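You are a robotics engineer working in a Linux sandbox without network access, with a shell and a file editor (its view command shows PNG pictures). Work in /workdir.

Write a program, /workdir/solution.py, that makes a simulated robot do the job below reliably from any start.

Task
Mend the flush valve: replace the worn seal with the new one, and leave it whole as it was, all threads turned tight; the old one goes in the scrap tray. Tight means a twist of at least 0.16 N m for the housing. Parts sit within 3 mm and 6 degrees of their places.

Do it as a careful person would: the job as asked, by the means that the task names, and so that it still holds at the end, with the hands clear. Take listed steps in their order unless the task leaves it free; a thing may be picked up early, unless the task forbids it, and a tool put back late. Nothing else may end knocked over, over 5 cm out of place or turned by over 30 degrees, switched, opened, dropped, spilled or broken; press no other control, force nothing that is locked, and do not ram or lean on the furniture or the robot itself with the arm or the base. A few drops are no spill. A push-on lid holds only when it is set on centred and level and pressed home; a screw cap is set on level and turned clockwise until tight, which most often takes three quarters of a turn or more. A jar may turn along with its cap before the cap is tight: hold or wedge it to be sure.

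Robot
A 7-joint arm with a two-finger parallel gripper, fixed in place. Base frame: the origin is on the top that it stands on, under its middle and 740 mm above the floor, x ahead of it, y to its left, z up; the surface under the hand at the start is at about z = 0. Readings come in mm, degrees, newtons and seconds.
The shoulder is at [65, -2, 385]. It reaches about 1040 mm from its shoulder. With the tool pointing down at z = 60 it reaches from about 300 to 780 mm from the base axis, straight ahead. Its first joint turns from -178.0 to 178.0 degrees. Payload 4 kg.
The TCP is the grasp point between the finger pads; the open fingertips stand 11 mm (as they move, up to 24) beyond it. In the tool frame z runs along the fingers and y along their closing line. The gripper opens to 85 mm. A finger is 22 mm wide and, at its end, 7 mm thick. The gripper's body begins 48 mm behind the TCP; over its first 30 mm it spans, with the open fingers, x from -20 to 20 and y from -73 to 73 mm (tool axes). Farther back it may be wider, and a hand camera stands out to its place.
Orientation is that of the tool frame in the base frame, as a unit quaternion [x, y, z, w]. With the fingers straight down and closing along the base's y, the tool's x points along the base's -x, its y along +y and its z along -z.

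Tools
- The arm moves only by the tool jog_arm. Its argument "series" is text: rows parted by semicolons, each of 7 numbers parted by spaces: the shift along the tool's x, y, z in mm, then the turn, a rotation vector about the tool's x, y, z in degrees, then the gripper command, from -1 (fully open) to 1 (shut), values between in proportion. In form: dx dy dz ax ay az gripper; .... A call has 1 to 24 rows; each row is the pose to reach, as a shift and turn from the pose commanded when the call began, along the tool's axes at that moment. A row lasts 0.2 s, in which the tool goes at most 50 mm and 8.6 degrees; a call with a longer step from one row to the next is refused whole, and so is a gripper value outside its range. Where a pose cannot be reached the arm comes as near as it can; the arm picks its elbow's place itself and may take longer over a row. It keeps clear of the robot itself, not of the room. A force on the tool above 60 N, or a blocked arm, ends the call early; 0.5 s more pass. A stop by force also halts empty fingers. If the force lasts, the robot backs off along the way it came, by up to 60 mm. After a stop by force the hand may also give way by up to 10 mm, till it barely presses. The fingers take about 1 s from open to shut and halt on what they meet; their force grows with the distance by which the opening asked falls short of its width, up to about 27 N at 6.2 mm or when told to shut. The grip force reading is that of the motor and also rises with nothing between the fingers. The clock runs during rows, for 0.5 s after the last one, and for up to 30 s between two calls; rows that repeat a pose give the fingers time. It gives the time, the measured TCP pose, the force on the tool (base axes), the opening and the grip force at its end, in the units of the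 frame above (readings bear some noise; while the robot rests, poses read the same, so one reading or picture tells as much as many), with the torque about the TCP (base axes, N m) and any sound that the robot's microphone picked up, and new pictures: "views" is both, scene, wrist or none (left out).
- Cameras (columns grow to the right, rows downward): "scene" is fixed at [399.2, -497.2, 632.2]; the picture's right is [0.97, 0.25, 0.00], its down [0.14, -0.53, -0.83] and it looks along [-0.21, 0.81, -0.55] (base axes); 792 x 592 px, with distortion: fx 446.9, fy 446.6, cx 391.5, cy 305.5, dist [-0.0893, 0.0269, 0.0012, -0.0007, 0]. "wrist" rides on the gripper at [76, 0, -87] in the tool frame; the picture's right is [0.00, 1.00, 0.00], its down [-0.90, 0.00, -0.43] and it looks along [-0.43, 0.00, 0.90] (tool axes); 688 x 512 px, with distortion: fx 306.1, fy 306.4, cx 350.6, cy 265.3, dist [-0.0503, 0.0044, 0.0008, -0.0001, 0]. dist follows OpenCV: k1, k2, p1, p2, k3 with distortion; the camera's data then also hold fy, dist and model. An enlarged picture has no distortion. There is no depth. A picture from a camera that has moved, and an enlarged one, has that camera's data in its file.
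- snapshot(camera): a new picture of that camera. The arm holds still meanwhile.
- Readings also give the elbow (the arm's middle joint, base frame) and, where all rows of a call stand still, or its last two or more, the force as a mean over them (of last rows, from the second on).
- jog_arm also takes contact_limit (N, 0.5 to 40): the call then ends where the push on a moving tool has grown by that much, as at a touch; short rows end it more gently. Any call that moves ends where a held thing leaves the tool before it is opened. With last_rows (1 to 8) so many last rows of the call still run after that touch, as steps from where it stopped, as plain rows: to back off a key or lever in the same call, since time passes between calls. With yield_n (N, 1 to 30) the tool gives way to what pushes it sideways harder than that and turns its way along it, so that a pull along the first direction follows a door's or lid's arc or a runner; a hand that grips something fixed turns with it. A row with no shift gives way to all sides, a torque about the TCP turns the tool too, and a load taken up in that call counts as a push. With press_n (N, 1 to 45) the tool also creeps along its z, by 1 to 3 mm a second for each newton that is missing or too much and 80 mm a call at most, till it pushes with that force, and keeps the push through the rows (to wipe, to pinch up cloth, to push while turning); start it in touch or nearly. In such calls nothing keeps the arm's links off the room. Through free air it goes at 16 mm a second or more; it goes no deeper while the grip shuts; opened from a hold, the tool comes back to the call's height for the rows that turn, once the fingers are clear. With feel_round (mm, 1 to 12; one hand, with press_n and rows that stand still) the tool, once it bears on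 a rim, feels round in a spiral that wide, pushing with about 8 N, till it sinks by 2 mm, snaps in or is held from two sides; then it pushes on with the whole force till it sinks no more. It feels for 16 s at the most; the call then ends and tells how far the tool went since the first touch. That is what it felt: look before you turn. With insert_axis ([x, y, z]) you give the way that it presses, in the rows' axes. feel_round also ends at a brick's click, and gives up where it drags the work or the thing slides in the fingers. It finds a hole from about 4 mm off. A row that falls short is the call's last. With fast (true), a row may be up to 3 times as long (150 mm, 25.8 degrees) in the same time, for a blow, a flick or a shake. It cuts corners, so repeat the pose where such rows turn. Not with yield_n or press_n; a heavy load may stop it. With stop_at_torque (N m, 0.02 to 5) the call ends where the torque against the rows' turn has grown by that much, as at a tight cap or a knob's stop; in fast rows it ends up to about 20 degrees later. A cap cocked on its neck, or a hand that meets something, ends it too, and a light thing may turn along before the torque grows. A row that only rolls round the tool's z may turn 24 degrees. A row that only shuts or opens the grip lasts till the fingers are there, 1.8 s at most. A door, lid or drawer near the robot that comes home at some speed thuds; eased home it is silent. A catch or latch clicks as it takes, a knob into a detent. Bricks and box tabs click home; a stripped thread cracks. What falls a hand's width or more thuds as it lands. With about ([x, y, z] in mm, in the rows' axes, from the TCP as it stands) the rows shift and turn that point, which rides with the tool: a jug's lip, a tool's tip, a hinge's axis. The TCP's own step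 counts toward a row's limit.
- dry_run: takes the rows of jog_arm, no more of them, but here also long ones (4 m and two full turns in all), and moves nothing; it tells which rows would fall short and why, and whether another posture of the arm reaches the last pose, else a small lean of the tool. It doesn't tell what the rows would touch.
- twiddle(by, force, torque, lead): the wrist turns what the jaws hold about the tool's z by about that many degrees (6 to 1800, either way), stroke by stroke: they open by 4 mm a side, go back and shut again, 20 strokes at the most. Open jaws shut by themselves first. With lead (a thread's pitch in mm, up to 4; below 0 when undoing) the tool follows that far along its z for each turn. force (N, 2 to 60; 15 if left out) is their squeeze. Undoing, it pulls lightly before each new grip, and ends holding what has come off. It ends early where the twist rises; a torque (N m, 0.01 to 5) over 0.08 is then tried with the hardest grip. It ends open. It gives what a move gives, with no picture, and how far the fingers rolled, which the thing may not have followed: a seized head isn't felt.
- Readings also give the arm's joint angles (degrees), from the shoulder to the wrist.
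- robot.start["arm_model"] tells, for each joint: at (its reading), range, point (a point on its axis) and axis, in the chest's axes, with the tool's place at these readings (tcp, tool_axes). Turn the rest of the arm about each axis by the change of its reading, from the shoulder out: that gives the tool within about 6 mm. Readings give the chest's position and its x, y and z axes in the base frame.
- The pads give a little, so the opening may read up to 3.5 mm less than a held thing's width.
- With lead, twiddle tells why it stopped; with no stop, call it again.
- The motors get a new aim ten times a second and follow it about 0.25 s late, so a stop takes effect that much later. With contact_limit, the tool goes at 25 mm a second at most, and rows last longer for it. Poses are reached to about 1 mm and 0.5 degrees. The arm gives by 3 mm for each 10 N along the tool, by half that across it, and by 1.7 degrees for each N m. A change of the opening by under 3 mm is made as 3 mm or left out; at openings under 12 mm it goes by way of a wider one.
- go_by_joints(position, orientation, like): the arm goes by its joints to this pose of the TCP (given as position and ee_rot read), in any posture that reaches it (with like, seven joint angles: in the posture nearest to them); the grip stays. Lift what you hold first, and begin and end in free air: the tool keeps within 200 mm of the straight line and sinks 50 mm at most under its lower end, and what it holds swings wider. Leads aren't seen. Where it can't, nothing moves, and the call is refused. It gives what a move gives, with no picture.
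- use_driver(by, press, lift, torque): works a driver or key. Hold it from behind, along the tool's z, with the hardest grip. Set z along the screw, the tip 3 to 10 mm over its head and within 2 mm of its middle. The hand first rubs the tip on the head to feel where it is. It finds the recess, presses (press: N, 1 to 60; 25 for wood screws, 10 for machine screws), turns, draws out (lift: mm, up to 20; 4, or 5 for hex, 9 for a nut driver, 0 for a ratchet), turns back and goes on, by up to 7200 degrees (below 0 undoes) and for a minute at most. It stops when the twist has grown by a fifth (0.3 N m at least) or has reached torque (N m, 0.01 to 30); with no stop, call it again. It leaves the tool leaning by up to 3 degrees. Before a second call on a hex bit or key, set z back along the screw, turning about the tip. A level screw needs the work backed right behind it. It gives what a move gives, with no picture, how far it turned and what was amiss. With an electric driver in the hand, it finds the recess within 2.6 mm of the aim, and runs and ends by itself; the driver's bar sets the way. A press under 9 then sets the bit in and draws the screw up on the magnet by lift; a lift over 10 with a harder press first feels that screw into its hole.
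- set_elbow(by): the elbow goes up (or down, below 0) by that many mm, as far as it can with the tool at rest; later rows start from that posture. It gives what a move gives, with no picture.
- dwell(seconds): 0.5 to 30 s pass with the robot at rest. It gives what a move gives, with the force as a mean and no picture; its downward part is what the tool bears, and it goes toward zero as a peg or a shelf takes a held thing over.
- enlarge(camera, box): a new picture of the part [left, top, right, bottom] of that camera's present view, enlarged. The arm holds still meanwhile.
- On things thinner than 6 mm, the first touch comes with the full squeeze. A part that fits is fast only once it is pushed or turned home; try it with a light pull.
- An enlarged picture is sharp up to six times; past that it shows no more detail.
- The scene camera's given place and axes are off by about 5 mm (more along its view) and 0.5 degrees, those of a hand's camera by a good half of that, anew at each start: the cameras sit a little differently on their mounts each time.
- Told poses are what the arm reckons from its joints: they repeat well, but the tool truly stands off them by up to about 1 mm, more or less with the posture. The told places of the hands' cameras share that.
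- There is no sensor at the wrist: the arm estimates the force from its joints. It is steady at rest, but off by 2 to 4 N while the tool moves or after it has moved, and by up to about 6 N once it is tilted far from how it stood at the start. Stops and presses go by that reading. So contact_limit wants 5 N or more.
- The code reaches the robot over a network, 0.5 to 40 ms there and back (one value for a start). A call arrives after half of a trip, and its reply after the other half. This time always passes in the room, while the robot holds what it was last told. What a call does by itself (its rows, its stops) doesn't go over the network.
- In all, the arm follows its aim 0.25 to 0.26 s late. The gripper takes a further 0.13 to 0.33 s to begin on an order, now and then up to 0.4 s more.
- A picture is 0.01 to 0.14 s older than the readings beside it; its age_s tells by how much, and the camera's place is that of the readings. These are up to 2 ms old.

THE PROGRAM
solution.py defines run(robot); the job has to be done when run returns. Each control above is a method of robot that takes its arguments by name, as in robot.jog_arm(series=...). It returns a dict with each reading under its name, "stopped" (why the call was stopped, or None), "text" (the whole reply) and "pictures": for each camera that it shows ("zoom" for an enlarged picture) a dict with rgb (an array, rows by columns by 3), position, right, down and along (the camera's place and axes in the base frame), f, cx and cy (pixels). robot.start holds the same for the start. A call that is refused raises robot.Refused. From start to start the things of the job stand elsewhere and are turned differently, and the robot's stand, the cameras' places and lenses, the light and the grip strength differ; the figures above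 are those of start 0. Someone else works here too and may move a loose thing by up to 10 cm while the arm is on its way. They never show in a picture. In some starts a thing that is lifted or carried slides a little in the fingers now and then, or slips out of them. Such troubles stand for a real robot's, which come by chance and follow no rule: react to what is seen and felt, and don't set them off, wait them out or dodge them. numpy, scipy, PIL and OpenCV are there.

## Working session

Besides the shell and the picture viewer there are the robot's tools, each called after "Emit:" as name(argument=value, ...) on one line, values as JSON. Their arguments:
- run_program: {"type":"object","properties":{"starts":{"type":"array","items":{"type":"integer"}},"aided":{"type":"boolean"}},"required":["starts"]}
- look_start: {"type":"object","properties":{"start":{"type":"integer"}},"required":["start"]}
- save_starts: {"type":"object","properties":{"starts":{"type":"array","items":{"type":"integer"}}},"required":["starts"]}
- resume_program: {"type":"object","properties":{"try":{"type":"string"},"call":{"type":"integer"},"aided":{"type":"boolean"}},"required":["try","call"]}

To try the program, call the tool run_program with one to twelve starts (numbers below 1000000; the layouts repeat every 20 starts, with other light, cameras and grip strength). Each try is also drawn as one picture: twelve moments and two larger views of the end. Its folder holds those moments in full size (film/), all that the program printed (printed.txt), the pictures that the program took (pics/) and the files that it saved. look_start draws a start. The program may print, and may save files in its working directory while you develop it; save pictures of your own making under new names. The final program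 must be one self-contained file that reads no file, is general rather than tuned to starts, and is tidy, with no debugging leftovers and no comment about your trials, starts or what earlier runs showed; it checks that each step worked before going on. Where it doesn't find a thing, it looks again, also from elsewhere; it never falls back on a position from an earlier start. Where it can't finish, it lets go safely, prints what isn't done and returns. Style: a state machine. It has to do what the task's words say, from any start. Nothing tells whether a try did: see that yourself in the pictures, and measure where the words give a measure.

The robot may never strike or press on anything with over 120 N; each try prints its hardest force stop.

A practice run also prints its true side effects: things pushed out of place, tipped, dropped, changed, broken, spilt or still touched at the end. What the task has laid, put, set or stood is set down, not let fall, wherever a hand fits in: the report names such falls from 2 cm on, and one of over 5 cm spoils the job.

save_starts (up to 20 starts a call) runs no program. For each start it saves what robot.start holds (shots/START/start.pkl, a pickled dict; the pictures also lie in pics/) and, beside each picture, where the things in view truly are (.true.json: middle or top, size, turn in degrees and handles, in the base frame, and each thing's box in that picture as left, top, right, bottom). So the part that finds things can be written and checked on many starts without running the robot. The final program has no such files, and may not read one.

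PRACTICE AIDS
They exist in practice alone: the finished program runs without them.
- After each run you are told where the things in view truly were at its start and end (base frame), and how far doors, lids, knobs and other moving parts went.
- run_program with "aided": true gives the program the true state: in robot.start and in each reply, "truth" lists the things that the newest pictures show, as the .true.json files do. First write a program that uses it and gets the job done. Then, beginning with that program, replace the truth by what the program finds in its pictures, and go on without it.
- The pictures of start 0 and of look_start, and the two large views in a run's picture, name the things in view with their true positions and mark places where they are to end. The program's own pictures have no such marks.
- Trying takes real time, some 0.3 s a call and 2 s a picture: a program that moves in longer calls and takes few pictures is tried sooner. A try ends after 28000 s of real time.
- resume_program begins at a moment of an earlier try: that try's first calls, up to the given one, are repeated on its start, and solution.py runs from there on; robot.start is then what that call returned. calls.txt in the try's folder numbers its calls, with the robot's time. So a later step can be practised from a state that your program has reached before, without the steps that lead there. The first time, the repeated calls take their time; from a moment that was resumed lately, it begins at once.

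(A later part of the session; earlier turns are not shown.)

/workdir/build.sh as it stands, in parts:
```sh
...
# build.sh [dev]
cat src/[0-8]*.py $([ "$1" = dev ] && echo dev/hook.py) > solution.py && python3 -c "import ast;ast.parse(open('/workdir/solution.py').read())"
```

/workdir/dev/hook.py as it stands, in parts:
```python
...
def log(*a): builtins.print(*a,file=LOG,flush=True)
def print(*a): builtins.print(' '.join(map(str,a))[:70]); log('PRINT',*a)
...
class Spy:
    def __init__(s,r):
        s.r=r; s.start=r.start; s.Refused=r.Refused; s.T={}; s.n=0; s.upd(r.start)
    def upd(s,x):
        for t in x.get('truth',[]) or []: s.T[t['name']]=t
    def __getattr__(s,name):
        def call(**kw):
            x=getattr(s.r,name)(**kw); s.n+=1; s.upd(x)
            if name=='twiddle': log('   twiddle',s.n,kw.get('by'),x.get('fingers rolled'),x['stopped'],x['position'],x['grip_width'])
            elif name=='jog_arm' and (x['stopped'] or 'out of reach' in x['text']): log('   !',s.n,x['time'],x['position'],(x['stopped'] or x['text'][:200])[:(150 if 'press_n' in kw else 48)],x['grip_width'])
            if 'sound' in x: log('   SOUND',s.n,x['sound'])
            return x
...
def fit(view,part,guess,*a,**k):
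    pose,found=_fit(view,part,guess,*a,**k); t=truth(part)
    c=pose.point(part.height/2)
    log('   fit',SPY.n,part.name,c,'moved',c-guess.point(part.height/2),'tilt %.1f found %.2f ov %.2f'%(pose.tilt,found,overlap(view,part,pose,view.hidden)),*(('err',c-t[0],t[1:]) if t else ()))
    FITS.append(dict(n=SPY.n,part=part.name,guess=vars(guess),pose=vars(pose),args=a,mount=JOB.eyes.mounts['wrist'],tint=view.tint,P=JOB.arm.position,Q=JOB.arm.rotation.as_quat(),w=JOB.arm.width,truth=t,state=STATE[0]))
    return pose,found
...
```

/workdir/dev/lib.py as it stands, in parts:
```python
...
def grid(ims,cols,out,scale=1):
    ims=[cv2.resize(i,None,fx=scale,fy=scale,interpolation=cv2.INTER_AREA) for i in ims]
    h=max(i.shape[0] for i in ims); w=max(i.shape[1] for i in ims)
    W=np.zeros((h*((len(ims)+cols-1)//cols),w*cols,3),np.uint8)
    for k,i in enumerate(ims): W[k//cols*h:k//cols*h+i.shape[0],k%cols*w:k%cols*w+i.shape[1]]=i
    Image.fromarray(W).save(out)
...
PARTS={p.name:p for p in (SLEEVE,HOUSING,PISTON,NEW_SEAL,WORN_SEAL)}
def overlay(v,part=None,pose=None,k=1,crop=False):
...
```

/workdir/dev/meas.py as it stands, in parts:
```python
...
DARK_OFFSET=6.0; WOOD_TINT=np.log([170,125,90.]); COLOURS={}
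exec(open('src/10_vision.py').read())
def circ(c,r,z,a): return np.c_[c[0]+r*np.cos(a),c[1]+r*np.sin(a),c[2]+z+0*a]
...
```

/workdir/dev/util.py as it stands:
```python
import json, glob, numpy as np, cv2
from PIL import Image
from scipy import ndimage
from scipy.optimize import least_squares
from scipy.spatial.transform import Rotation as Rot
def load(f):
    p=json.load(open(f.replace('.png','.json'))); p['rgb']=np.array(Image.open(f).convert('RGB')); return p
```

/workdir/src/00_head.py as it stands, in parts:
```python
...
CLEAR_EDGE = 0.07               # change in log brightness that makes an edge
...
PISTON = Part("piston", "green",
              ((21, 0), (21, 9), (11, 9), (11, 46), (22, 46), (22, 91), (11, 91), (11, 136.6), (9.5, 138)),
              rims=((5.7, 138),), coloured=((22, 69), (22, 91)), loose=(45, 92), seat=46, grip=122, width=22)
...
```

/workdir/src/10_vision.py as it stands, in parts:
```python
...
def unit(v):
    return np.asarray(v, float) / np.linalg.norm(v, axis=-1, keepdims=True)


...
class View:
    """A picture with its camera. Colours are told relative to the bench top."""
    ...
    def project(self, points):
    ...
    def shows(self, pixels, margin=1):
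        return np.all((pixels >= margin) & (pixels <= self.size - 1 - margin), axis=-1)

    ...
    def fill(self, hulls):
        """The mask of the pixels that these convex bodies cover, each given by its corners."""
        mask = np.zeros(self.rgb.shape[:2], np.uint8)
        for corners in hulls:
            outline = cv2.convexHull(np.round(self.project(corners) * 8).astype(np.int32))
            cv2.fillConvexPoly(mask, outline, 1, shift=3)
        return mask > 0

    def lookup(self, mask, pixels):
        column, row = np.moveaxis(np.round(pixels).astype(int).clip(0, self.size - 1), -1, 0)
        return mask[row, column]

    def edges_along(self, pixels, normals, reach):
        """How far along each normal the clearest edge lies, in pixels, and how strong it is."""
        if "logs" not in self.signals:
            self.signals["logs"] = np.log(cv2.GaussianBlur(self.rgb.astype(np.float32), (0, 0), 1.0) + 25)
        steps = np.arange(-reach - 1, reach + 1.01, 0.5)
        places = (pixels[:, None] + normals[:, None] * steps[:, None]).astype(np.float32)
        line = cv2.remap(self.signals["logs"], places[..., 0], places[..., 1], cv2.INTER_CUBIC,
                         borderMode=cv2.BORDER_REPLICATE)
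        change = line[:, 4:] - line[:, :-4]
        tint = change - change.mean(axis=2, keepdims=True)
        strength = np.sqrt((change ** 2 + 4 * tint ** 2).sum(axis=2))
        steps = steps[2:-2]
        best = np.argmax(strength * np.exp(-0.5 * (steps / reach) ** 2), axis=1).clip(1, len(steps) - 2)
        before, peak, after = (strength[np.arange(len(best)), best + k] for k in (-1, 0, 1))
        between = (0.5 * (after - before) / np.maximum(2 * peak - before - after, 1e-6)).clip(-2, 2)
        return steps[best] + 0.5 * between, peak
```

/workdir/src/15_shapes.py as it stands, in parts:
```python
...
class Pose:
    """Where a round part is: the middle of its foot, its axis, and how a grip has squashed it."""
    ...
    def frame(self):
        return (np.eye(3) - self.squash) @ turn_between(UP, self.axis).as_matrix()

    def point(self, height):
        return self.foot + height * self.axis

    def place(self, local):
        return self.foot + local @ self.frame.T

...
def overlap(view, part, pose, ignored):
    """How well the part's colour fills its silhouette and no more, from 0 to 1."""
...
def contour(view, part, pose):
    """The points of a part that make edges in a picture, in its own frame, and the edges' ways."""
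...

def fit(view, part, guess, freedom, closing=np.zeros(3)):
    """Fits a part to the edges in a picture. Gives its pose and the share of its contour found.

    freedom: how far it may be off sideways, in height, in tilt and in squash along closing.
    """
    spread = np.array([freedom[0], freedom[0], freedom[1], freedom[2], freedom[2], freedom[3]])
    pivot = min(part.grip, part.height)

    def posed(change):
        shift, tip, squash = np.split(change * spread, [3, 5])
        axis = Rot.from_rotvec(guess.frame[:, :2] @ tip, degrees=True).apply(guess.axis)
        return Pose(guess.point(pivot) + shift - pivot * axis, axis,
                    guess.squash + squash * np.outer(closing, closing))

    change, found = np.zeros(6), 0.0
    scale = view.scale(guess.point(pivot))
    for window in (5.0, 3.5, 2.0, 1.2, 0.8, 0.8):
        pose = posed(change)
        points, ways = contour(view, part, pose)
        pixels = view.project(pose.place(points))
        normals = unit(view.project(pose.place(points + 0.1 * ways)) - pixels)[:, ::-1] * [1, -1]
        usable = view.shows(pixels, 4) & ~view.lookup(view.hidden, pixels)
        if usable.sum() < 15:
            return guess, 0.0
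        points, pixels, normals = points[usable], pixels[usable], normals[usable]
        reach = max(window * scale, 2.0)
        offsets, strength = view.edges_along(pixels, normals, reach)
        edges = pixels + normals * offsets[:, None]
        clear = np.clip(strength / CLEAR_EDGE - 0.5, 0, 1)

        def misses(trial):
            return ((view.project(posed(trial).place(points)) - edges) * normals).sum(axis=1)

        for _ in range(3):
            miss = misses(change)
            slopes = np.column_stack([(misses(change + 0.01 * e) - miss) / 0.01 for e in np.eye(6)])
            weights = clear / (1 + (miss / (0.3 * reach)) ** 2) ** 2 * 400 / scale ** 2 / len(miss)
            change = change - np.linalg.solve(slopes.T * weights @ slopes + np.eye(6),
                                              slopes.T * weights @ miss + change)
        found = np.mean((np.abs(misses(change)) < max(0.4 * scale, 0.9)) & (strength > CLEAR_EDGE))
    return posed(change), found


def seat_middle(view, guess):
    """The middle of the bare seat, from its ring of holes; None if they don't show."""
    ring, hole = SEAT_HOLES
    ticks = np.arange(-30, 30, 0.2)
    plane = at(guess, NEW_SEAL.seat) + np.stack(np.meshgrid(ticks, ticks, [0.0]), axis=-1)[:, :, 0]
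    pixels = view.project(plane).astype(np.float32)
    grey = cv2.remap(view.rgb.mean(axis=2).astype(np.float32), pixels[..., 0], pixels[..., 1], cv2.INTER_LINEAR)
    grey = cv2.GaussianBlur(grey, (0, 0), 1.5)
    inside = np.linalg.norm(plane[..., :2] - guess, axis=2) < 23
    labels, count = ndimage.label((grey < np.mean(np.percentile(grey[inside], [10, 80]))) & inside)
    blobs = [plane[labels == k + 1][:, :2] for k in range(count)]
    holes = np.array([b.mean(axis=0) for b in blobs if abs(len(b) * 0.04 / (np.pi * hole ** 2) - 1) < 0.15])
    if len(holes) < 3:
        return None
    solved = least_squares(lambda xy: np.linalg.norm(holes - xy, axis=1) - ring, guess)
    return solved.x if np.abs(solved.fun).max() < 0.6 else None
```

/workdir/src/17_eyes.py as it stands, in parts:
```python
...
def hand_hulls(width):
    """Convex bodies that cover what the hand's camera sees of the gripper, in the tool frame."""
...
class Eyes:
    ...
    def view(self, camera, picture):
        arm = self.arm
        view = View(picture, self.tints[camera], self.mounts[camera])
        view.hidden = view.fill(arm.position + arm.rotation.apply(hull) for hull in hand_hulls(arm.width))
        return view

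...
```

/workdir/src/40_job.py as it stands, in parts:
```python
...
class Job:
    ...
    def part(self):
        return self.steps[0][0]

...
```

Emit:
run_program(starts=[20,21,22,23,24,25,26,27,28,29,30,31])

```text
start 20: the program ran to its end; ended at 372 s after 247 calls; force stops 0; side effects: none; picture: runs/028_start20/film.png
truly, at the start (base frame, mm): new seal middle [538.0, 97.0, 7.0], turned -89.0 degrees; piston middle [400.0, 105.0, 115.0], turned 0.0 degrees; overflow sleeve middle [400.0, 105.0, 174.0], turned 0.0 degrees; housing middle [400.0, 105.0, 90.0], turned 0.0 degrees; worn seal middle [400.0, 105.0, 49.0], turned 0.0 degrees; scrap top [648.0, 123.0, 4.0], turned 166.0 degrees; scrap tray middle [648.0, 123.0, 13.0], turned 166.0 degrees
truly, at the end (base frame, mm): new seal middle [400.0, 105.0, 49.0], turned -91.0 degrees; piston middle [399.0, 105.0, 115.0], turned 0.0 degrees; overflow sleeve middle [400.0, 105.0, 174.0], turned 6.0 degrees; housing middle [400.0, 105.0, 90.0], turned -56.0 degrees; worn seal middle [659.0, 123.0, 11.0], turned 1.0 degrees; scrap top [649.0, 123.0, 4.0], turned 166.0 degrees; scrap tray middle [649.0, 123.0, 13.0], turned 166.0 degrees; leaflet middle [572.0, 424.0, 133.0], turned 11.0 degrees
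verify: the piston doesn't sit right

start 21: the program ran to its end; ended at 53 s after 35 calls; force stops 0; side effects: fv overflow is still touched; picture: runs/028_start21/film.png
truly, at the start (base frame, mm): new seal middle [538.0, 28.0, 7.0], turned -84.0 degrees; piston middle [400.0, 105.0, 115.0], turned 0.0 degrees; overflow sleeve middle [400.0, 105.0, 174.0], turned 0.0 degrees; housing middle [400.0, 105.0, 90.0], turned 0.0 degrees; worn seal middle [400.0, 105.0, 49.0], turned 0.0 degrees; scrap top [731.0, 80.0, 4.0], turned 31.0 degrees
truly, at the end (base frame, mm): new seal middle [538.0, 28.0, 7.0], turned -84.0 degrees; piston middle [400.0, 105.0, 115.0], turned 0.0 degrees; overflow sleeve middle [301.0, 191.0, 280.0], turned -2.0 degrees; housing middle [400.0, 105.0, 90.0], turned 0.0 degrees; worn seal middle [400.0, 105.0, 49.0], turned 0.0 degrees; scrap top [731.0, 80.0, 4.0], turned 31.0 degrees; leaflet middle [493.0, 367.0, 133.0], turned -10.0 degrees
set_down: the overflow sleeve didn't come down where it should
Not done: overflow sleeve on the bench; housing on the bench; piston o
withdraw: the arm didn't get where it was sent

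start 22: the program ran to its end; ended at 359 s after 221 calls; force stops 0; side effects: none; picture: runs/028_start22/film.png
truly, at the start (base frame, mm): new seal middle [485.0, 87.0, 7.0], turned 132.0 degrees; piston middle [350.0, 55.0, 115.0], turned 0.0 degrees; overflow sleeve middle [350.0, 55.0, 174.0], turned 0.0 degrees; housing middle [350.0, 55.0, 90.0], turned 0.0 degrees; worn seal middle [350.0, 55.0, 49.0], turned 0.0 degrees; scrap top [627.0, 153.0, 4.0], turned -26.0 degrees
truly, at the end (base frame, mm): new seal middle [350.0, 55.0, 49.0], turned 131.0 degrees; piston middle [349.0, 55.0, 115.0], turned 0.0 degrees; overflow sleeve middle [350.0, 55.0, 174.0], turned 1.0 degrees; housing middle [350.0, 55.0, 90.0], turned 16.0 degrees; worn seal middle [632.0, 153.0, 11.0], turned -1.0 degrees; scrap top [629.0, 153.0, 4.0], turned -26.0 degrees; leaflet middle [411.0, 368.0, 133.0], turned -7.0 degrees; scrap tray middle [629.0, 153.0, 13.0], turned -26.0 degrees

start 23: the program ran to its end; ended at 417 s after 281 calls; force stops 0; side effects: none; picture: runs/028_start23/film.png
truly, at the start (base frame, mm): new seal middle [733.0, 7.0, 7.0], turned 179.0 degrees; piston middle [400.0, 55.0, 115.0], turned 0.0 degrees; overflow sleeve middle [400.0, 55.0, 174.0], turned 0.0 degrees; housing middle [400.0, 55.0, 90.0], turned 0.0 degrees; worn seal middle [400.0, 55.0, 49.0], turned 0.0 degrees; scrap top [609.0, 136.0, 4.0], turned 174.0 degrees; leaflet middle [454.0, 362.0, 133.0], turned 9.0 degrees
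truly, at the end (base frame, mm): new seal middle [400.0, 55.0, 49.0], turned 177.0 degrees; piston middle [400.0, 54.0, 115.0], turned -2.0 degrees; overflow sleeve middle [399.0, 55.0, 174.0], turned 0.0 degrees; housing middle [400.0, 55.0, 90.0], turned 46.0 degrees; worn seal middle [614.0, 137.0, 11.0], turned 5.0 degrees; scrap top [610.0, 136.0, 4.0], turned 174.0 degrees; leaflet middle [454.0, 362.0, 133.0], turned 9.0 degrees; scrap tray middle [610.0, 136.0, 13.0], turned 174.0 degrees
verify: the piston doesn't sit right
verify: the piston doesn't sit right
verify: the piston doesn't sit right

start 24: the program ran to its end; ended at 396 s after 261 calls; force stops 0; side effects: none; picture: runs/028_start24/film.png
truly, at the start (base frame, mm): new seal middle [520.0, -129.0, 7.0], turned -93.0 degrees; piston middle [500.0, 5.0, 115.0], turned 0.0 degrees; overflow sleeve middle [500.0, 5.0, 174.0], turned 0.0 degrees; housing middle [500.0, 5.0, 90.0], turned 0.0 degrees; scrap top [682.0, 25.0, 4.0], turned -60.0 degrees; leaflet middle [529.0, 313.0, 133.0], turned 6.0 degrees
truly, at the end (base frame, mm): new seal middle [500.0, 5.0, 49.0], turned -97.0 degrees; piston middle [500.0, 5.0, 115.0], turned 1.0 degrees; overflow sleeve middle [500.0, 5.0, 174.0], turned 0.0 degrees; housing middle [500.0, 5.0, 90.0], turned -31.0 degrees; worn seal middle [686.0, 23.0, 11.0], turned 1.0 degrees; scrap top [683.0, 25.0, 4.0], turned -60.0 degrees; scrap tray middle [683.0, 25.0, 13.0], turned -60.0 degrees; leaflet middle [529.0, 313.0, 133.0], turned 6.0 degrees
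approach: the new seal isn't where it was
verify: the piston doesn't sit right
verify: the piston doesn't sit right

start 25: the program ran to its end; ended at 371 s after 235 calls; force stops 0; side effects: fv piston is still touched; picture: runs/028_start25/film.png
truly, at the start (base frame, mm): new seal middle [642.0, -14.0, 7.0], turned -25.0 degrees; piston middle [500.0, 55.0, 115.0], turned 0.0 degrees; overflow sleeve middle [500.0, 55.0, 174.0], turned 0.0 degrees; housing middle [500.0, 55.0, 90.0], turned 0.0 degrees; worn seal middle [500.0, 55.0, 49.0], turned 0.0 degrees; scrap top [839.0, 87.0, 4.0], turned 19.0 degrees
truly, at the end (base frame, mm): new seal middle [499.0, 55.0, 49.0], turned -28.0 degrees; piston middle [502.0, 60.0, 255.0], turned -1.0 degrees; blue float middle [502.0, 61.0, 243.0], turned 1.0 degrees; green float middle [503.0, 61.0, 266.0], turned 1.0 degrees; overflow sleeve middle [439.0, 170.0, 25.0], turned -1.0 degrees; housing middle [359.0, 50.0, 60.0], turned -168.0 degrees; worn seal middle [836.0, 89.0, 11.0], turned -1.0 degrees; scrap top [838.0, 87.0, 4.0], turned 19.0 degrees; leaflet middle [740.0, 327.0, 133.0], turned 17.0 degrees
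verify: the piston doesn't sit right
verify: the piston doesn't sit right
verify: the piston doesn't sit right
insert: the piston doesn't go home
Not done: piston on the valve; housing on the valve; overflow sleeve o

start 26: the program ran to its end; ended at 393 s after 302 calls; force stops 0; side effects: none; picture: runs/028_start26/film.png
truly, at the start (base frame, mm): new seal middle [675.0, -53.0, 7.0], turned 52.0 degrees; piston middle [550.0, 105.0, 115.0], turned 0.0 degrees; overflow sleeve middle [550.0, 105.0, 174.0], turned 0.0 degrees; housing middle [550.0, 105.0, 90.0], turned 0.0 degrees; worn seal middle [550.0, 105.0, 49.0], turned 0.0 degrees; scrap top [805.0, 7.0, 4.0], turned 167.0 degrees; leaflet middle [669.0, 290.0, 133.0], turned -6.0 degrees
truly, at the end (base frame, mm): new seal middle [550.0, 105.0, 49.0], turned 49.0 degrees; piston middle [549.0, 105.0, 115.0], turned 1.0 degrees; blue float middle [549.0, 105.0, 103.0], turned 1.0 degrees; green float middle [549.0, 105.0, 126.0], turned 1.0 degrees; overflow sleeve middle [429.0, 60.0, 25.0], turned 2.0 degrees; housing middle [680.0, 70.0, 60.0], turned -165.0 degrees; worn seal middle [799.0, 11.0, 11.0], turned -16.0 degrees; scrap top [805.0, 7.0, 4.0], turned 167.0 degrees; leaflet middle [669.0, 290.0, 133.0], turned -6.0 degrees; scrap tray middle [805.0, 7.0, 13.0], turned 167.0 degrees
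verify: the piston doesn't sit right
verify: the piston doesn't sit right
verify: the piston doesn't sit right
verify: the piston doesn't sit right
verify: the piston doesn't sit right
verify: the piston doesn't sit right
verify: the piston doesn't sit right
verify: the piston doesn't sit right
Not done: piston on the valve; housing on the valve; overflow sleeve o

start 27: the program ran to its end; ended at 385 s after 260 calls; force stops 0; side effects: none; picture: runs/028_start27/film.png
truly, at the start (base frame, mm): new seal middle [504.0, -89.0, 7.0], turned -174.0 degrees; piston middle [400.0, 5.0, 115.0], turned 0.0 degrees; overflow sleeve middle [400.0, 5.0, 174.0], turned 0.0 degrees; housing middle [400.0, 5.0, 90.0], turned 0.0 degrees; worn seal middle [400.0, 5.0, 49.0], turned 0.0 degrees; scrap top [624.0, -91.0, 4.0], turned -47.0 degrees
truly, at the end (base frame, mm): new seal middle [400.0, 5.0, 49.0], turned -175.0 degrees; piston middle [399.0, 4.0, 115.0], turned 0.0 degrees; overflow sleeve middle [399.0, 5.0, 174.0], turned 0.0 degrees; housing middle [400.0, 5.0, 90.0], turned 13.0 degrees; worn seal middle [622.0, -90.0, 11.0], turned 2.0 degrees; scrap top [626.0, -92.0, 4.0], turned -47.0 degrees; scrap tray middle [626.0, -92.0, 13.0], turned -47.0 degrees; leaflet middle [642.0, 252.0, 133.0], turned -1.0 degrees
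verify: the piston doesn't sit right
verify: the piston doesn't sit right

start 28: the program ran to its end; ended at 479 s after 272 calls; force stops 0; side effects: none; picture: runs/028_start28/film.png
truly, at the start (base frame, mm): new seal middle [697.0, 65.0, 7.0], turned 107.0 degrees; piston middle [500.0, 105.0, 115.0], turned 0.0 degrees; overflow sleeve middle [500.0, 105.0, 174.0], turned 0.0 degrees; housing middle [500.0, 105.0, 90.0], turned 0.0 degrees; worn seal middle [500.0, 105.0, 49.0], turned 0.0 degrees; scrap top [623.0, -44.0, 4.0], turned -168.0 degrees; leaflet middle [513.0, 339.0, 133.0], turned 15.0 degrees
truly, at the end (base frame, mm): new seal middle [500.0, 105.0, 49.0], turned 109.0 degrees; piston middle [499.0, 105.0, 115.0], turned 2.0 degrees; overflow sleeve middle [500.0, 105.0, 174.0], turned 0.0 degrees; housing middle [500.0, 105.0, 90.0], turned 11.0 degrees; worn seal middle [621.0, -45.0, 11.0], turned -2.0 degrees; scrap top [624.0, -44.0, 4.0], turned -168.0 degrees; leaflet middle [513.0, 339.0, 133.0], turned 15.0 degrees; scrap tray middle [624.0, -44.0, 13.0], turned -168.0 degrees
verify: the piston doesn't sit right
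verify: the piston doesn't sit right

start 29: the program ran to its end; ended at 382 s after 296 calls; force stops 0; side effects: none; picture: runs/028_start29/film.png
truly, at the start (base frame, mm): new seal middle [606.0, 16.0, 7.0], turned -132.0 degrees; piston middle [500.0, 105.0, 115.0], turned 0.0 degrees; overflow sleeve middle [500.0, 105.0, 174.0], turned 0.0 degrees; housing middle [500.0, 105.0, 90.0], turned 0.0 degrees; worn seal middle [500.0, 105.0, 49.0], turned 0.0 degrees; scrap top [785.0, 15.0, 4.0], turned 129.0 degrees
truly, at the end (base frame, mm): new seal middle [500.0, 105.0, 49.0], turned -132.0 degrees; piston middle [500.0, 105.0, 115.0], turned 1.0 degrees; blue float middle [499.0, 105.0, 103.0], turned 1.0 degrees; green float middle [499.0, 105.0, 126.0], turned 1.0 degrees; overflow sleeve middle [370.0, 110.0, 25.0], turned 110.0 degrees; housing middle [640.0, 150.0, 60.0], turned -164.0 degrees; worn seal middle [784.0, 15.0, 11.0], turned 10.0 degrees; scrap top [785.0, 16.0, 4.0], turned 129.0 degrees; leaflet middle [688.0, 359.0, 133.0], turned -6.0 degrees; scrap tray middle [785.0, 16.0, 13.0], turned 129.0 degrees
verify: the piston doesn't sit right
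verify: the piston doesn't sit right
verify: the piston doesn't sit right
verify: the piston doesn't sit right
verify: the piston doesn't sit right
verify: the piston doesn't sit right
verify: the piston doesn't sit right
verify: the piston doesn't sit right
Not done: piston on the valve; housing on the valve; overflow sleeve o

start 30: the program ran to its end; ended at 373 s after 305 calls; force stops 0; side effects: none; picture: runs/028_start30/film.png
truly, at the start (base frame, mm): new seal middle [401.0, 475.0, 7.0], turned -26.0 degrees; piston middle [244.0, 392.0, 115.0], turned 45.0 degrees; overflow sleeve middle [244.0, 392.0, 174.0], turned 45.0 degrees; housing middle [244.0, 392.0, 90.0], turned 45.0 degrees; worn seal middle [244.0, 392.0, 49.0], turned 45.0 degrees; scrap top [421.0, 611.0, 4.0], turned 144.0 degrees; leaflet middle [95.0, 640.0, 133.0], turned 31.0 degrees
truly, at the end (base frame, mm): new seal middle [244.0, 392.0, 49.0], turned -27.0 degrees; piston middle [244.0, 392.0, 115.0], turned 42.0 degrees; blue float middle [244.0, 392.0, 103.0], turned 42.0 degrees; green float middle [244.0, 391.0, 126.0], turned 42.0 degrees; overflow sleeve middle [130.0, 329.0, 25.0], turned 55.0 degrees; housing middle [229.0, 250.0, 60.0], turned -125.0 degrees; worn seal middle [416.0, 613.0, 11.0], turned 48.0 degrees; scrap top [422.0, 611.0, 4.0], turned 144.0 degrees; leaflet middle [95.0, 640.0, 133.0], turned 31.0 degrees; scrap tray middle [422.0, 611.0, 13.0], turned 144.0 degrees
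verify: the piston doesn't sit right
verify: the piston doesn't sit right
verify: the piston doesn't sit right
verify: the piston doesn't sit right
verify: the piston doesn't sit right
verify: the piston doesn't sit right
verify: the piston doesn't sit right
verify: the piston doesn't sit right
Not done: piston on the valve; housing on the valve; overflow sleeve o

start 31: the program ran to its end; ended at 355 s after 225 calls; force stops 0; side effects: none; picture: runs/028_start31/film.png
truly, at the start (base frame, mm): new seal middle [375.0, 318.0, 7.0], turned 105.0 degrees; piston middle [244.0, 393.0, 115.0], turned 45.0 degrees; overflow sleeve middle [244.0, 393.0, 174.0], turned 45.0 degrees; housing middle [244.0, 393.0, 90.0], turned 45.0 degrees; scrap top [570.0, 517.0, 4.0], turned 41.0 degrees
truly, at the end (base frame, mm): piston middle [244.0, 392.0, 115.0], turned 46.0 degrees; overflow sleeve middle [244.0, 393.0, 174.0], turned 55.0 degrees; housing middle [244.0, 393.0, 90.0], turned 54.0 degrees; worn seal middle [572.0, 521.0, 11.0], turned 33.0 degrees; scrap top [570.0, 517.0, 4.0], turned 41.0 degrees; leaflet middle [194.0, 640.0, 133.0], turned 26.0 degrees
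```

```bash
cd /workdir; for s in 26 29 25; do echo == $s; grep -A1 -E '^\[verify\].*piston' runs/028_start$s/log.txt | grep fit | head -3 | cut -c1-150; done; echo; tail -14 runs/028_start21/log.txt | cut -c1-170; echo; tail -22 runs/028_start25/log.txt | cut -c1-220; grep -B3 -A3 "isn't where" runs/028_start24/log.txt | cut -c1-170; grep "found {" runs/028_start24/log.txt; grep -h -A7 '^\[unscrew' runs/028_start28/log.txt | cut -c1-170;  grep -h -A5 '^\[tighten' runs/028_start28/log.txt | cut -c1-170
```

```text
== 26
   fit 164 piston [552.3 104.1 115.1] moved [ 1.5 -1.1  0.1] tilt 1.1 found 0.91 ov 0.92
   fit 182 piston [552.4 105.9 114.9] moved [ 1.6  0.7 -0.1] tilt 1.4 found 0.87 ov 0.91
   fit 202 piston [552.2 106.0 115.2] moved [1.4 0.8 0.2] tilt 1.3 found 0.85 ov 0.92
== 29
   fit 163 piston [502.1 105.9 114.9] moved [ 1.7  0.4 -0.1] tilt 1.3 found 0.84 ov 0.92
   fit 180 piston [502.1 104.8 115.4] moved [ 1.7 -0.6  0.4] tilt 1.2 found 0.92 ov 0.93
   fit 200 piston [502.2 106.3 115.2] moved [1.8 0.8 0.2] tilt 1.3 found 0.90 ov 0.92
== 25
   fit 171 piston [501.9  53.4 115.6] moved [ 1.4 -1.3  0.6] tilt 1.1 found 0.90 ov 0.91
   fit 191 piston [502.4  54.5 115.4] moved [ 1.8 -0.2  0.4] tilt 1.2 found 0.86 ov 0.90
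   fit 211 piston [502.3  55.3 115.7] moved [1.7 0.6 0.7] tilt 1.3 found 0.87 ov 0.90

[set_down] 32 t=42.7 overflow sleeve [299.6 189.6  48.3] w 37.2 j7 174.5
   ! 33 44.0 [301.2, 190.7, 41.3] time: 44.0
position: [301.2, 190.7, 41.3]
ee_rot 37.2
PRINT set_down: the overflow sleeve didn't come down where it should
[recover] 33 t=44.0 overflow sleeve [301.2 190.7  41.3] w 37.2 j7 174.9
[give_up] 33 t=44.0 overflow sleeve [301.2 190.7  41.3] w 37.2 j7 174.9
PRINT Not done: overflow sleeve on the bench; housing on the bench; piston on the bench; worn seal in the scrap tray; new seal on the valve; piston on the valve; housing 
[withdraw] 33 t=44.0 overflow sleeve [301.2 190.7  41.3] w 37.2 j7 174.9
   ! 34 46.3 [300.4, 190.5, 290.0] time: 46.3
position: [300.4, 190.5, 290.0]
ee_ro 37.2
PRINT withdraw: the arm didn't get where it was sent
cpu 1.5823093240000001

[insert] 202 t=283.3 piston [501.2  54.7 203.3] w 21.8 j7 -8.0
   ! 207 288.7 [501.6, 55.0, 167.6] stopped in row 7: the force on the tool changed  21.8
[release] 207 t=288.7 piston [501.6  55.0 167.6] w 21.8 j7 -8.3
[verify] 210 t=293.1 piston [502.2  55.4 229.2] w 84.6 j7 -6.9
   fit 211 piston [502.3  55.3 115.7] moved [1.7 0.6 0.7] tilt 1.3 found 0.87 ov 0.90
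PRINT verify: the piston doesn't sit right
[recover] 211 t=293.1 piston [502.2  55.4 229.2] w 84.6 j7 -6.9
[approach] 211 t=293.1 piston [502.2  55.4 229.2] w 84.6 j7 -6.9
[grasp] 212 t=294.1 piston [500.0  55.4 228.9] w 84.6 j7 -6.5
[carry] 220 t=303.5 piston [500.8  56.0 203.5] w 21.4 j7 -7.3
   fit 222 piston [504.1  55.0 152.0] moved [ 3.4 -0.3  1.4] tilt 4.0 found 0.44 ov 0.42
[insert] 222 t=304.3 piston [501.6  55.1 203.8] w 21.4 j7 -7.1
   ! 227 308.7 [501.8, 54.1, 187.8] stopped in row 3: the force on the tool changed  21.4
   ! 229 326.8 [502.8, 52.8, 185.3] stopped in row 2: the force on the tool changed  21.4
   ! 231 345.0 [506.0, 56.9, 183.7] stopped in row 2: the force on the tool changed  21.4
   ! 233 363.2 [509.6, 62.2, 181.6] stopped in row 2: the force on the tool changed  21.8
PRINT insert: the piston doesn't go home
[recover] 233 t=363.2 piston [509.6  62.2 181.6] w 21.8 j7 -8.3
[give_up] 233 t=363.2 piston [509.6  62.2 181.6] w 21.8 j7 -8.3
PRINT Not done: piston on the valve; housing on the valve; overflow sleeve on the valve
[withdraw] 233 t=363.2 piston [509.6  62.2 181.6] w 21.8 j7 -8.3
cpu 5.705933884
[next_step] 119 t=170.6 worn seal [686.1  23.5  62.3] w 84.9 j7 -11.7
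[approach] 119 t=170.6 new seal [686.1  23.5  62.3] w 84.9 j7 -11.7
   fit 122 new seal [ 448.7 -145.9    6.2] moved [-0.6  0.8 -0.3] tilt 0.1 found 0.95 ov 1.00
PRINT approach: the new seal isn't where it was
[recover] 122 t=172.5 new seal [ 522.7 -129.9   57.5] w 84.9 j7 -12.9
[approach] 122 t=172.5 new seal [ 522.7 -129.9   57.5] w 84.9 j7 -12.9
   fit 125 new seal [ 447.7 -145.4    6.2] moved [ 0.2 -0.1 -0.3] tilt 0.1 found 0.98 ov 0.99
   found {'scrap tray': array([686.5,  23.1,   0.0]), 'new seal': array([ 522.5, -128.9,    0.0])} None None
[unscrew] 49 t=57.3 housing [499.5 104.0 142.2] w 82.4 j7 10.4
   twiddle 54 -340 -340.0 None [499.6, 104.8, 145.9] 72.0
[carry] 69 t=113.3 housing [499.5 104.7 307.6] w 58.0 j7 85.7
   fit 72 housing [428.8 -20.3  70.8] moved [-0.9 -0.1  0.3] tilt 0.8 found 0.94 ov 0.71
[set_down] 72 t=118.0 housing [429.6 -20.7 123.0] w 58.0 j7 92.1
   ! 77 122.6 [430.4, -19.8, 111.9] stopped in row 4: the force on the tool changed  58.0
[release] 77 t=122.6 housing [430.4 -19.8 111.9] w 58.0 j7 90.3
[verify] 80 t=126.3 housing [430.3 -19.6 164.8] w 85.2 j7 93.7
[tighten] 235 t=381.7 housing [499.9 104.8 148.5] w 58.0 j7 -16.6
   twiddle 241 700 532.0 the twist at the wrist rose to the torque asked for [500.1, 105.3, 143.0] 72.0
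   twiddle 242 700 1.0 the twist at the wrist rose to the torque asked for [500.1, 104.8, 143.7] 72.0
[release] 242 t=443.9 housing [500.1 104.8 143.7] w 72.0 j7 -103.2
[verify] 245 t=447.9 housing [500.3 104.9 229.1] w 84.8 j7 -109.0
   fit 246 housing [499.1 104.4  90.6] moved [-0.7 -0.3  1.1] tilt 0.2 found 0.55 ov 0.63
```

```bash
cd /workdir; cat >> dev/lib.py <<'E'
def fits(d):
    out=[]
    for F in pickle.load(open(d+'/fits.pkl','rb')):
        f=sorted(glob.glob(d+'/pics/%03d_*.png'%F['n']))
        if not f: continue
        F['f']=f[0]; F['part']=PARTS[F['part']]; F['guess']=Pose(**F['guess']); F['pose']=Pose(**F['pose']); out.append(F)
    return out
def fview(F):
    v=View(load(F['f']),F['tint'],F['mount']); R=Rot.from_quat(F['Q']); v.hidden=v.fill(F['P']+R.apply(h) for h in hand_hulls(F['w'])); return v
np.set_printoptions(precision=1,suppress=True,floatmode='fixed',linewidth=200)
E
ls runs/028_start26/pics | head -30 | tr '\n' ' '; cat > /tmp/a.py <<'E'
exec(open('dev/lib.py').read())
ims=[]
for s,ns in ((26,None),(25,(222,))):
    L=[F for F in fits(f'runs/028_start{s}') if F['part'] is PISTON]
    for F in (L[:4] if ns is None else [F for F in L if F['n'] in ns]+L[2:3]):
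        print(s,F['n'],F['state']); ims.append(overlay(fview(F),F['part'],F['pose']))
grid(ims,3,'/tmp/m.png',0.9)
E
python3 /tmp/a.py
```

```text
000_scene.json 000_scene.png 000_wrist.json 000_wrist.png 005_wrist.json 005_wrist.png 007_wrist.json 007_wrist.png 008_zoom.json 008_zoom.png 011_wrist.json 011_wrist.png 012_zoom.json 012_zoom.png 014_wrist.json 014_wrist.png 015_zoom.json 015_zoom.png 018_wrist.json 018_wrist.png 019_zoom.json 019_zoom.png 023_wrist.json 023_wrist.png 024_scene.json 024_scene.png 037_zoom.json 037_zoom.png 048_wrist.json 048_wrist.png 26 146 approach
26 232 carry
26 252 carry
```

View /tmp/m.png

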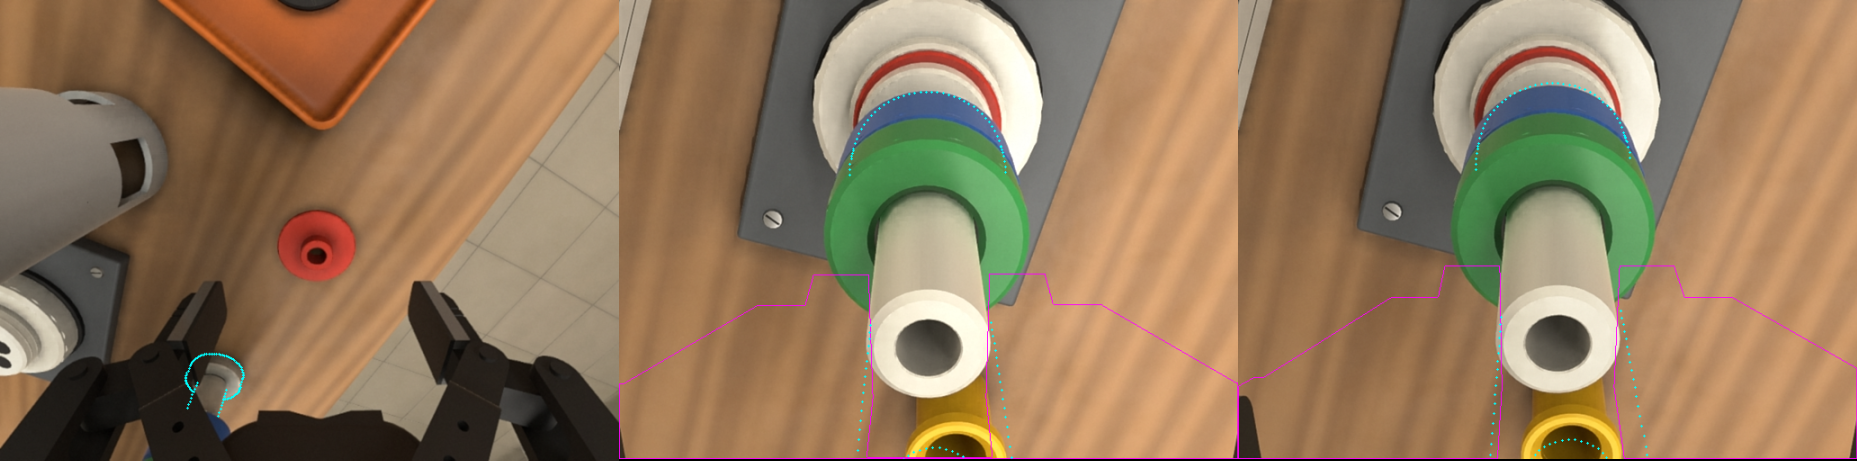

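```bash
cd /workdir; python3 - <<'E'
s=open('dev/lib.py').read()
s=s.replace("""    for F in pickle.load(open(d+'/fits.pkl','rb')):
        f=sorted(glob.glob(d+'/pics/%03d_*.png'%F['n']))
        if not f: continue
        F['f']=f[0];""","""    Z=sorted(glob.glob(d+'/pics/*_zoom.png'),key=lambda f:int(os.path.basename(f).split('_')[0])); FF=pickle.load(open(d+'/fits.pkl','rb')); ns=sorted({F['n'] for F in FF})
    for F in FF:
        k=F.get('z',ns.index(F['n']))
        if k>=len(Z): continue
        F['f']=Z[k];""")
open('dev/lib.py','w').write(s)
h=open('dev/hook.py').read()
h=h.replace("s.n=0; s.upd","s.n=0; s.z=-1; s.upd").replace("s.n+=1; s.upd(x)","s.n+=1; s.upd(x); s.z+=name=='enlarge'").replace("FITS.append(dict(n=SPY.n,","FITS.append(dict(n=SPY.n,z=SPY.z,")
open('dev/hook.py','w').write(h)
E
python3 /tmp/a.py
```

```text
26 95 carry
26 146 approach
26 155 carry
26 164 verify
25 222 carry
25 162 carry
```

View /tmp/m.png

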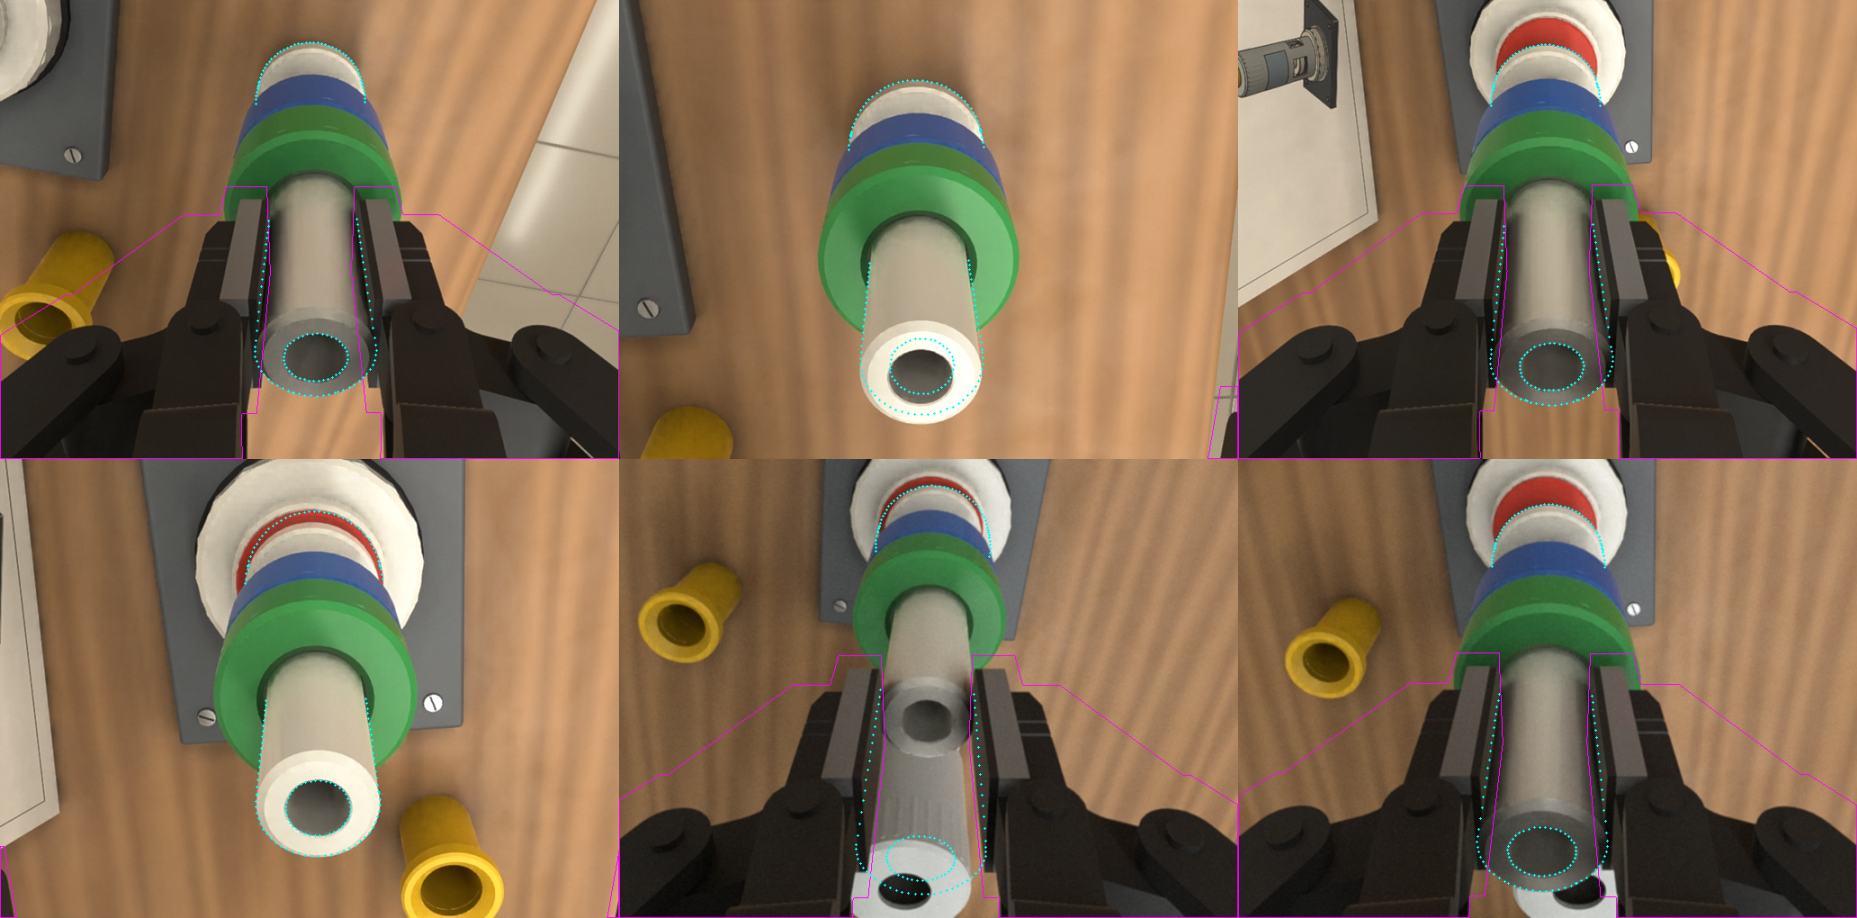

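```bash
cd /workdir; python3 - <<'E'
s=open('src/10_vision.py').read()
a=s.index('    def edges_along(')
s=s[:a]+'''    def edges_along(self, pixels, normals, steps):
        """How strong an edge is at each step (half a pixel apart) along each normal."""
        if "logs" not in self.signals:
            self.signals["logs"] = np.log(cv2.GaussianBlur(self.rgb.astype(np.float32), (0, 0), 1.0) + 25)
        steps = np.concatenate([steps[:2] - 1, steps, steps[-2:] + 1])
        places = (pixels[:, None] + normals[:, None] * steps[:, None]).astype(np.float32)
        line = cv2.remap(self.signals["logs"], places[..., 0], places[..., 1], cv2.INTER_CUBIC,
                         borderMode=cv2.BORDER_REPLICATE)
        change = line[:, 4:] - line[:, :-4]
        tint = change - change.mean(axis=2, keepdims=True)
        return np.sqrt((change ** 2 + 4 * tint ** 2).sum(axis=2))
'''
open('src/10_vision.py','w').write(s)
s=open('src/15_shapes.py').read()
a=s.index('def fit('); b=s.index('def seat_middle(')
s=s[:a]+'''def fit(view, part, guess, freedom, closing=np.zeros(3)):
    """Fits a part to the edges in a picture. Gives its pose and the share of its contour found.

    freedom: how far it may be off sideways, in height, in tilt and in squash along closing.
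    """
    spread = np.array([freedom[0], freedom[0], freedom[1], freedom[2], freedom[2], freedom[3]])
    pivot = min(part.grip, part.height)
    scale = view.scale(guess.point(pivot))

    def posed(change):
        shift, tip, squash = np.split(change * spread, [3, 5])
        axis = Rot.from_rotvec(guess.frame[:, :2] @ tip, degrees=True).apply(guess.axis)
        return Pose(guess.point(pivot) + shift - pivot * axis, axis,
                    guess.squash + squash * np.outer(closing, closing))

    def probe(change, reach):
        """The edges across the contour, and how the contour moves across itself with the pose."""
        pose = posed(change)
        points, ways = contour(view, part, pose)
        pixels = view.project(pose.place(points))
        normals = unit(view.project(pose.place(points + 0.1 * ways)) - pixels)[:, ::-1] * [1, -1]
        slopes = np.column_stack([((view.project(posed(change + 0.01 * e).place(points)) - pixels)
                                   * normals).sum(axis=1) / 0.01 for e in np.eye(6)])
        usable = view.shows(pixels, 4) & ~view.lookup(view.hidden, pixels)
        if usable.sum() < 15:
            raise LookupError
        steps = np.arange(-int(reach) - 1, int(reach) + 1.1, 0.5)
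        return steps, view.edges_along(pixels[usable], normals[usable], steps), slopes[usable]

    def coarse():
        """The best of many random poses, by the edges that they lie on."""
        steps, strength, slopes = probe(np.zeros(6), 14 * scale)
        ridges = strength * (strength >= ndimage.maximum_filter1d(strength, 5))
        nearness = ndimage.maximum_filter1d(np.clip(ridges / CLEAR_EDGE / 2, 0, 1), 2 * int(scale) + 3)
        random, best = np.random.default_rng(0), np.zeros((1, 6))
        for width in (1.0, 0.4, 0.15):
            trials = np.vstack([best, np.resize(best, (4000, 6)) + width * random.normal(size=(4000, 6))])
            index = np.round(2 * (trials @ slopes.T - steps[0])).astype(int).clip(0, len(steps) - 1)
            scores = nearness[np.arange(len(slopes)), index].mean(axis=1) - 0.012 * (trials ** 2).sum(axis=1)
            best = trials[np.argsort(-scores)[:40]]
        return best[0]

    try:
        change = coarse()
        for window in (1.5, 1.0, 0.7, 0.7):
            reach = max(window * scale, 2.0)
            steps, strength, slopes = probe(change, reach)
            index = np.argmax(strength * np.exp(-0.5 * (steps / reach) ** 2), axis=1).clip(1, len(steps) - 2)
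            before, peak, after = (strength[np.arange(len(index)), index + k] for k in (-1, 0, 1))
            between = (0.5 * (after - before) / np.maximum(2 * peak - before - after, 1e-6)).clip(-2, 2)
            miss, clear = -steps[index] - 0.5 * between, np.clip(peak / CLEAR_EDGE - 0.5, 0, 1)
            for _ in range(3):
                weights = clear / (1 + (miss / (0.3 * reach)) ** 2) ** 2 * 400 / scale ** 2 / len(miss)
                more = -np.linalg.solve(slopes.T * weights @ slopes + np.eye(6), slopes.T * weights @ miss + change)
                change, miss = change + more, miss + slopes @ more
    except LookupError:
        return guess, 0.0
    return posed(change), np.mean((np.abs(miss) < max(0.4 * scale, 0.9)) & (peak > CLEAR_EDGE))


'''+s[b:]
open('src/15_shapes.py','w').write(s)
E
cat > /tmp/b.py <<'E'
exec(open('dev/lib.py').read())
import time, collections
R=collections.defaultdict(list); t0=time.time(); n=0
for s in range(20,32):
    seen=collections.Counter()
    for F in fits(f'runs/028_start{s}'):
        key=(F['state'],F['part'].name); seen[key]+=1
        if seen[key]>2: continue
        v=fview(F); p,f=fit(v,F['part'],F['guess'],*F['args']); n+=1
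        h=min(F['part'].grip,F['part'].height)
        R[key].append((s,F['n'],f,overlap(v,F['part'],p,v.hidden),p.tilt,np.linalg.norm((p.point(h)-F['guess'].point(h))[:2]),(p.point(h)-F['guess'].point(h))[2]))
print((time.time()-t0)/n)
for k,L in sorted(R.items()):
    A=np.array(L); print(k,len(L),'found %.2f/%.2f ov %.2f/%.2f tilt %.1f/%.1f xy %.1f/%.1f z %.1f/%.1f/%.1f'%(A[:,2].min(),np.median(A[:,2]),A[:,3].min(),np.median(A[:,3]),np.median(A[:,4]),A[:,4].max(),np.median(A[:,5]),A[:,5].max(),A[:,6].min(),np.median(A[:,6]),A[:,6].max()),'worst',A[A[:,2].argmin(),:2],A[A[:,4].argmax(),:2])
E
python3 /tmp/b.py; grep -h mount runs/028_start*/log.txt
```

```text
0.12136508659882979
('approach', 'housing') 7 found 0.89/0.91 ov 0.73/0.76 tilt 0.1/0.3 xy 1.4/2.7 z -0.1/0.2/0.4 worst [ 24.0 209.0] [ 23.0 230.0]
('approach', 'new seal') 12 found 0.95/0.98 ov 0.98/0.98 tilt 0.2/0.3 xy 0.4/1.5 z -0.2/-0.1/0.1 worst [ 24.0 122.0] [ 27.0 125.0]
('approach', 'overflow sleeve') 7 found 0.98/0.99 ov 0.97/0.98 tilt 0.2/0.3 xy 1.0/1.3 z -0.4/-0.1/0.2 worst [ 22.0 200.0] [ 23.0 262.0]
('approach', 'piston') 11 found 0.94/0.97 ov 0.86/0.91 tilt 0.2/0.6 xy 6.0/6.5 z 0.0/0.1/0.2 worst [ 24.0 150.0] [ 24.0 150.0]
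('calibrate', 'overflow sleeve') 24 found 0.94/0.99 ov 0.73/0.79 tilt 0.2/0.2 xy 2.5/5.3 z -6.9/0.5/2.7 worst [21.0 10.0] [30.0  6.0]
('carry', 'housing') 18 found 0.90/0.95 ov 0.70/0.78 tilt 0.3/0.8 xy 0.7/1.9 z -3.8/-0.0/0.8 worst [25.0 73.0] [28.0 72.0]
('carry', 'new seal') 11 found 0.63/0.99 ov 0.83/0.97 tilt 0.5/0.7 xy 0.4/0.7 z -0.8/-0.4/0.2 worst [ 23.0 141.0] [ 26.0 136.0]
('carry', 'overflow sleeve') 19 found 0.92/0.97 ov 0.96/0.98 tilt 0.4/0.9 xy 0.5/0.9 z -0.9/-0.3/0.3 worst [ 28.0 262.0] [25.0 32.0]
('carry', 'piston') 22 found 0.86/0.93 ov 0.88/0.90 tilt 0.4/0.9 xy 0.7/1.4 z -2.3/0.2/1.2 worst [ 29.0 154.0] [ 26.0 155.0]
('verify', 'housing') 7 found 0.52/0.56 ov 0.63/0.65 tilt 0.8/1.1 xy 0.4/0.7 z 0.1/0.6/1.0 worst [ 27.0 237.0] [ 22.0 196.0]
('verify', 'new seal') 11 found 0.81/0.84 ov 0.89/0.89 tilt 0.3/0.8 xy 0.6/0.8 z -1.1/-0.4/-0.0 worst [ 20.0 149.0] [ 23.0 150.0]
('verify', 'overflow sleeve') 7 found 0.99/1.00 ov 0.82/0.82 tilt 0.3/0.5 xy 0.2/0.9 z -0.5/-0.0/0.7 worst [ 31.0 224.0] [ 23.0 280.0]
('verify', 'piston') 20 found 0.87/0.99 ov 0.89/0.91 tilt 0.3/1.3 xy 0.6/1.2 z -0.2/0.6/1.1 worst [ 29.0 163.0] [ 29.0 163.0]
   mount [-1.70 -1.95 -1.50  0.19 -0.02 -0.00] valve [400.3 105.4]
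   mount [ 0.44 -0.75  0.31  0.04  0.02 -0.04] valve [399.4 105.5]
   mount [ 3.12 -0.57  2.51 -0.04  0.11  0.02] valve [350.3  54.8]
   mount [ 0.33 -0.56 -6.88 -0.01  0.00 -0.01] valve [399.3  55.0]
   mount [ 2.33  1.15 -2.96 -0.26 -0.06 -0.06] valve [500.5   5.1]
   mount [ 0.65 -0.88  1.72  0.12 -0.06 -0.04] valve [500.5  54.7]
   mount [-0.84  0.47 -5.04 -0.05  0.10  0.06] valve [550.8 105.2]
   mount [-1.16  2.92  3.45  0.10  0.04  0.04] valve [399.8   4.7]
   mount [-1.27 -0.89 -0.84  0.08  0.24  0.13] valve [499.7 104.7]
   mount [ 0.14  1.56 -7.15  0.26  0.16  0.07] valve [500.4 105.5]
   mount [-1.22 -1.20  1.61  0.05 -0.04 -0.01] valve [244.4 392.8]
   mount [ 1.28 -3.51 -1.09  0.31  0.02 -0.04] valve [243.4 392.2]
```

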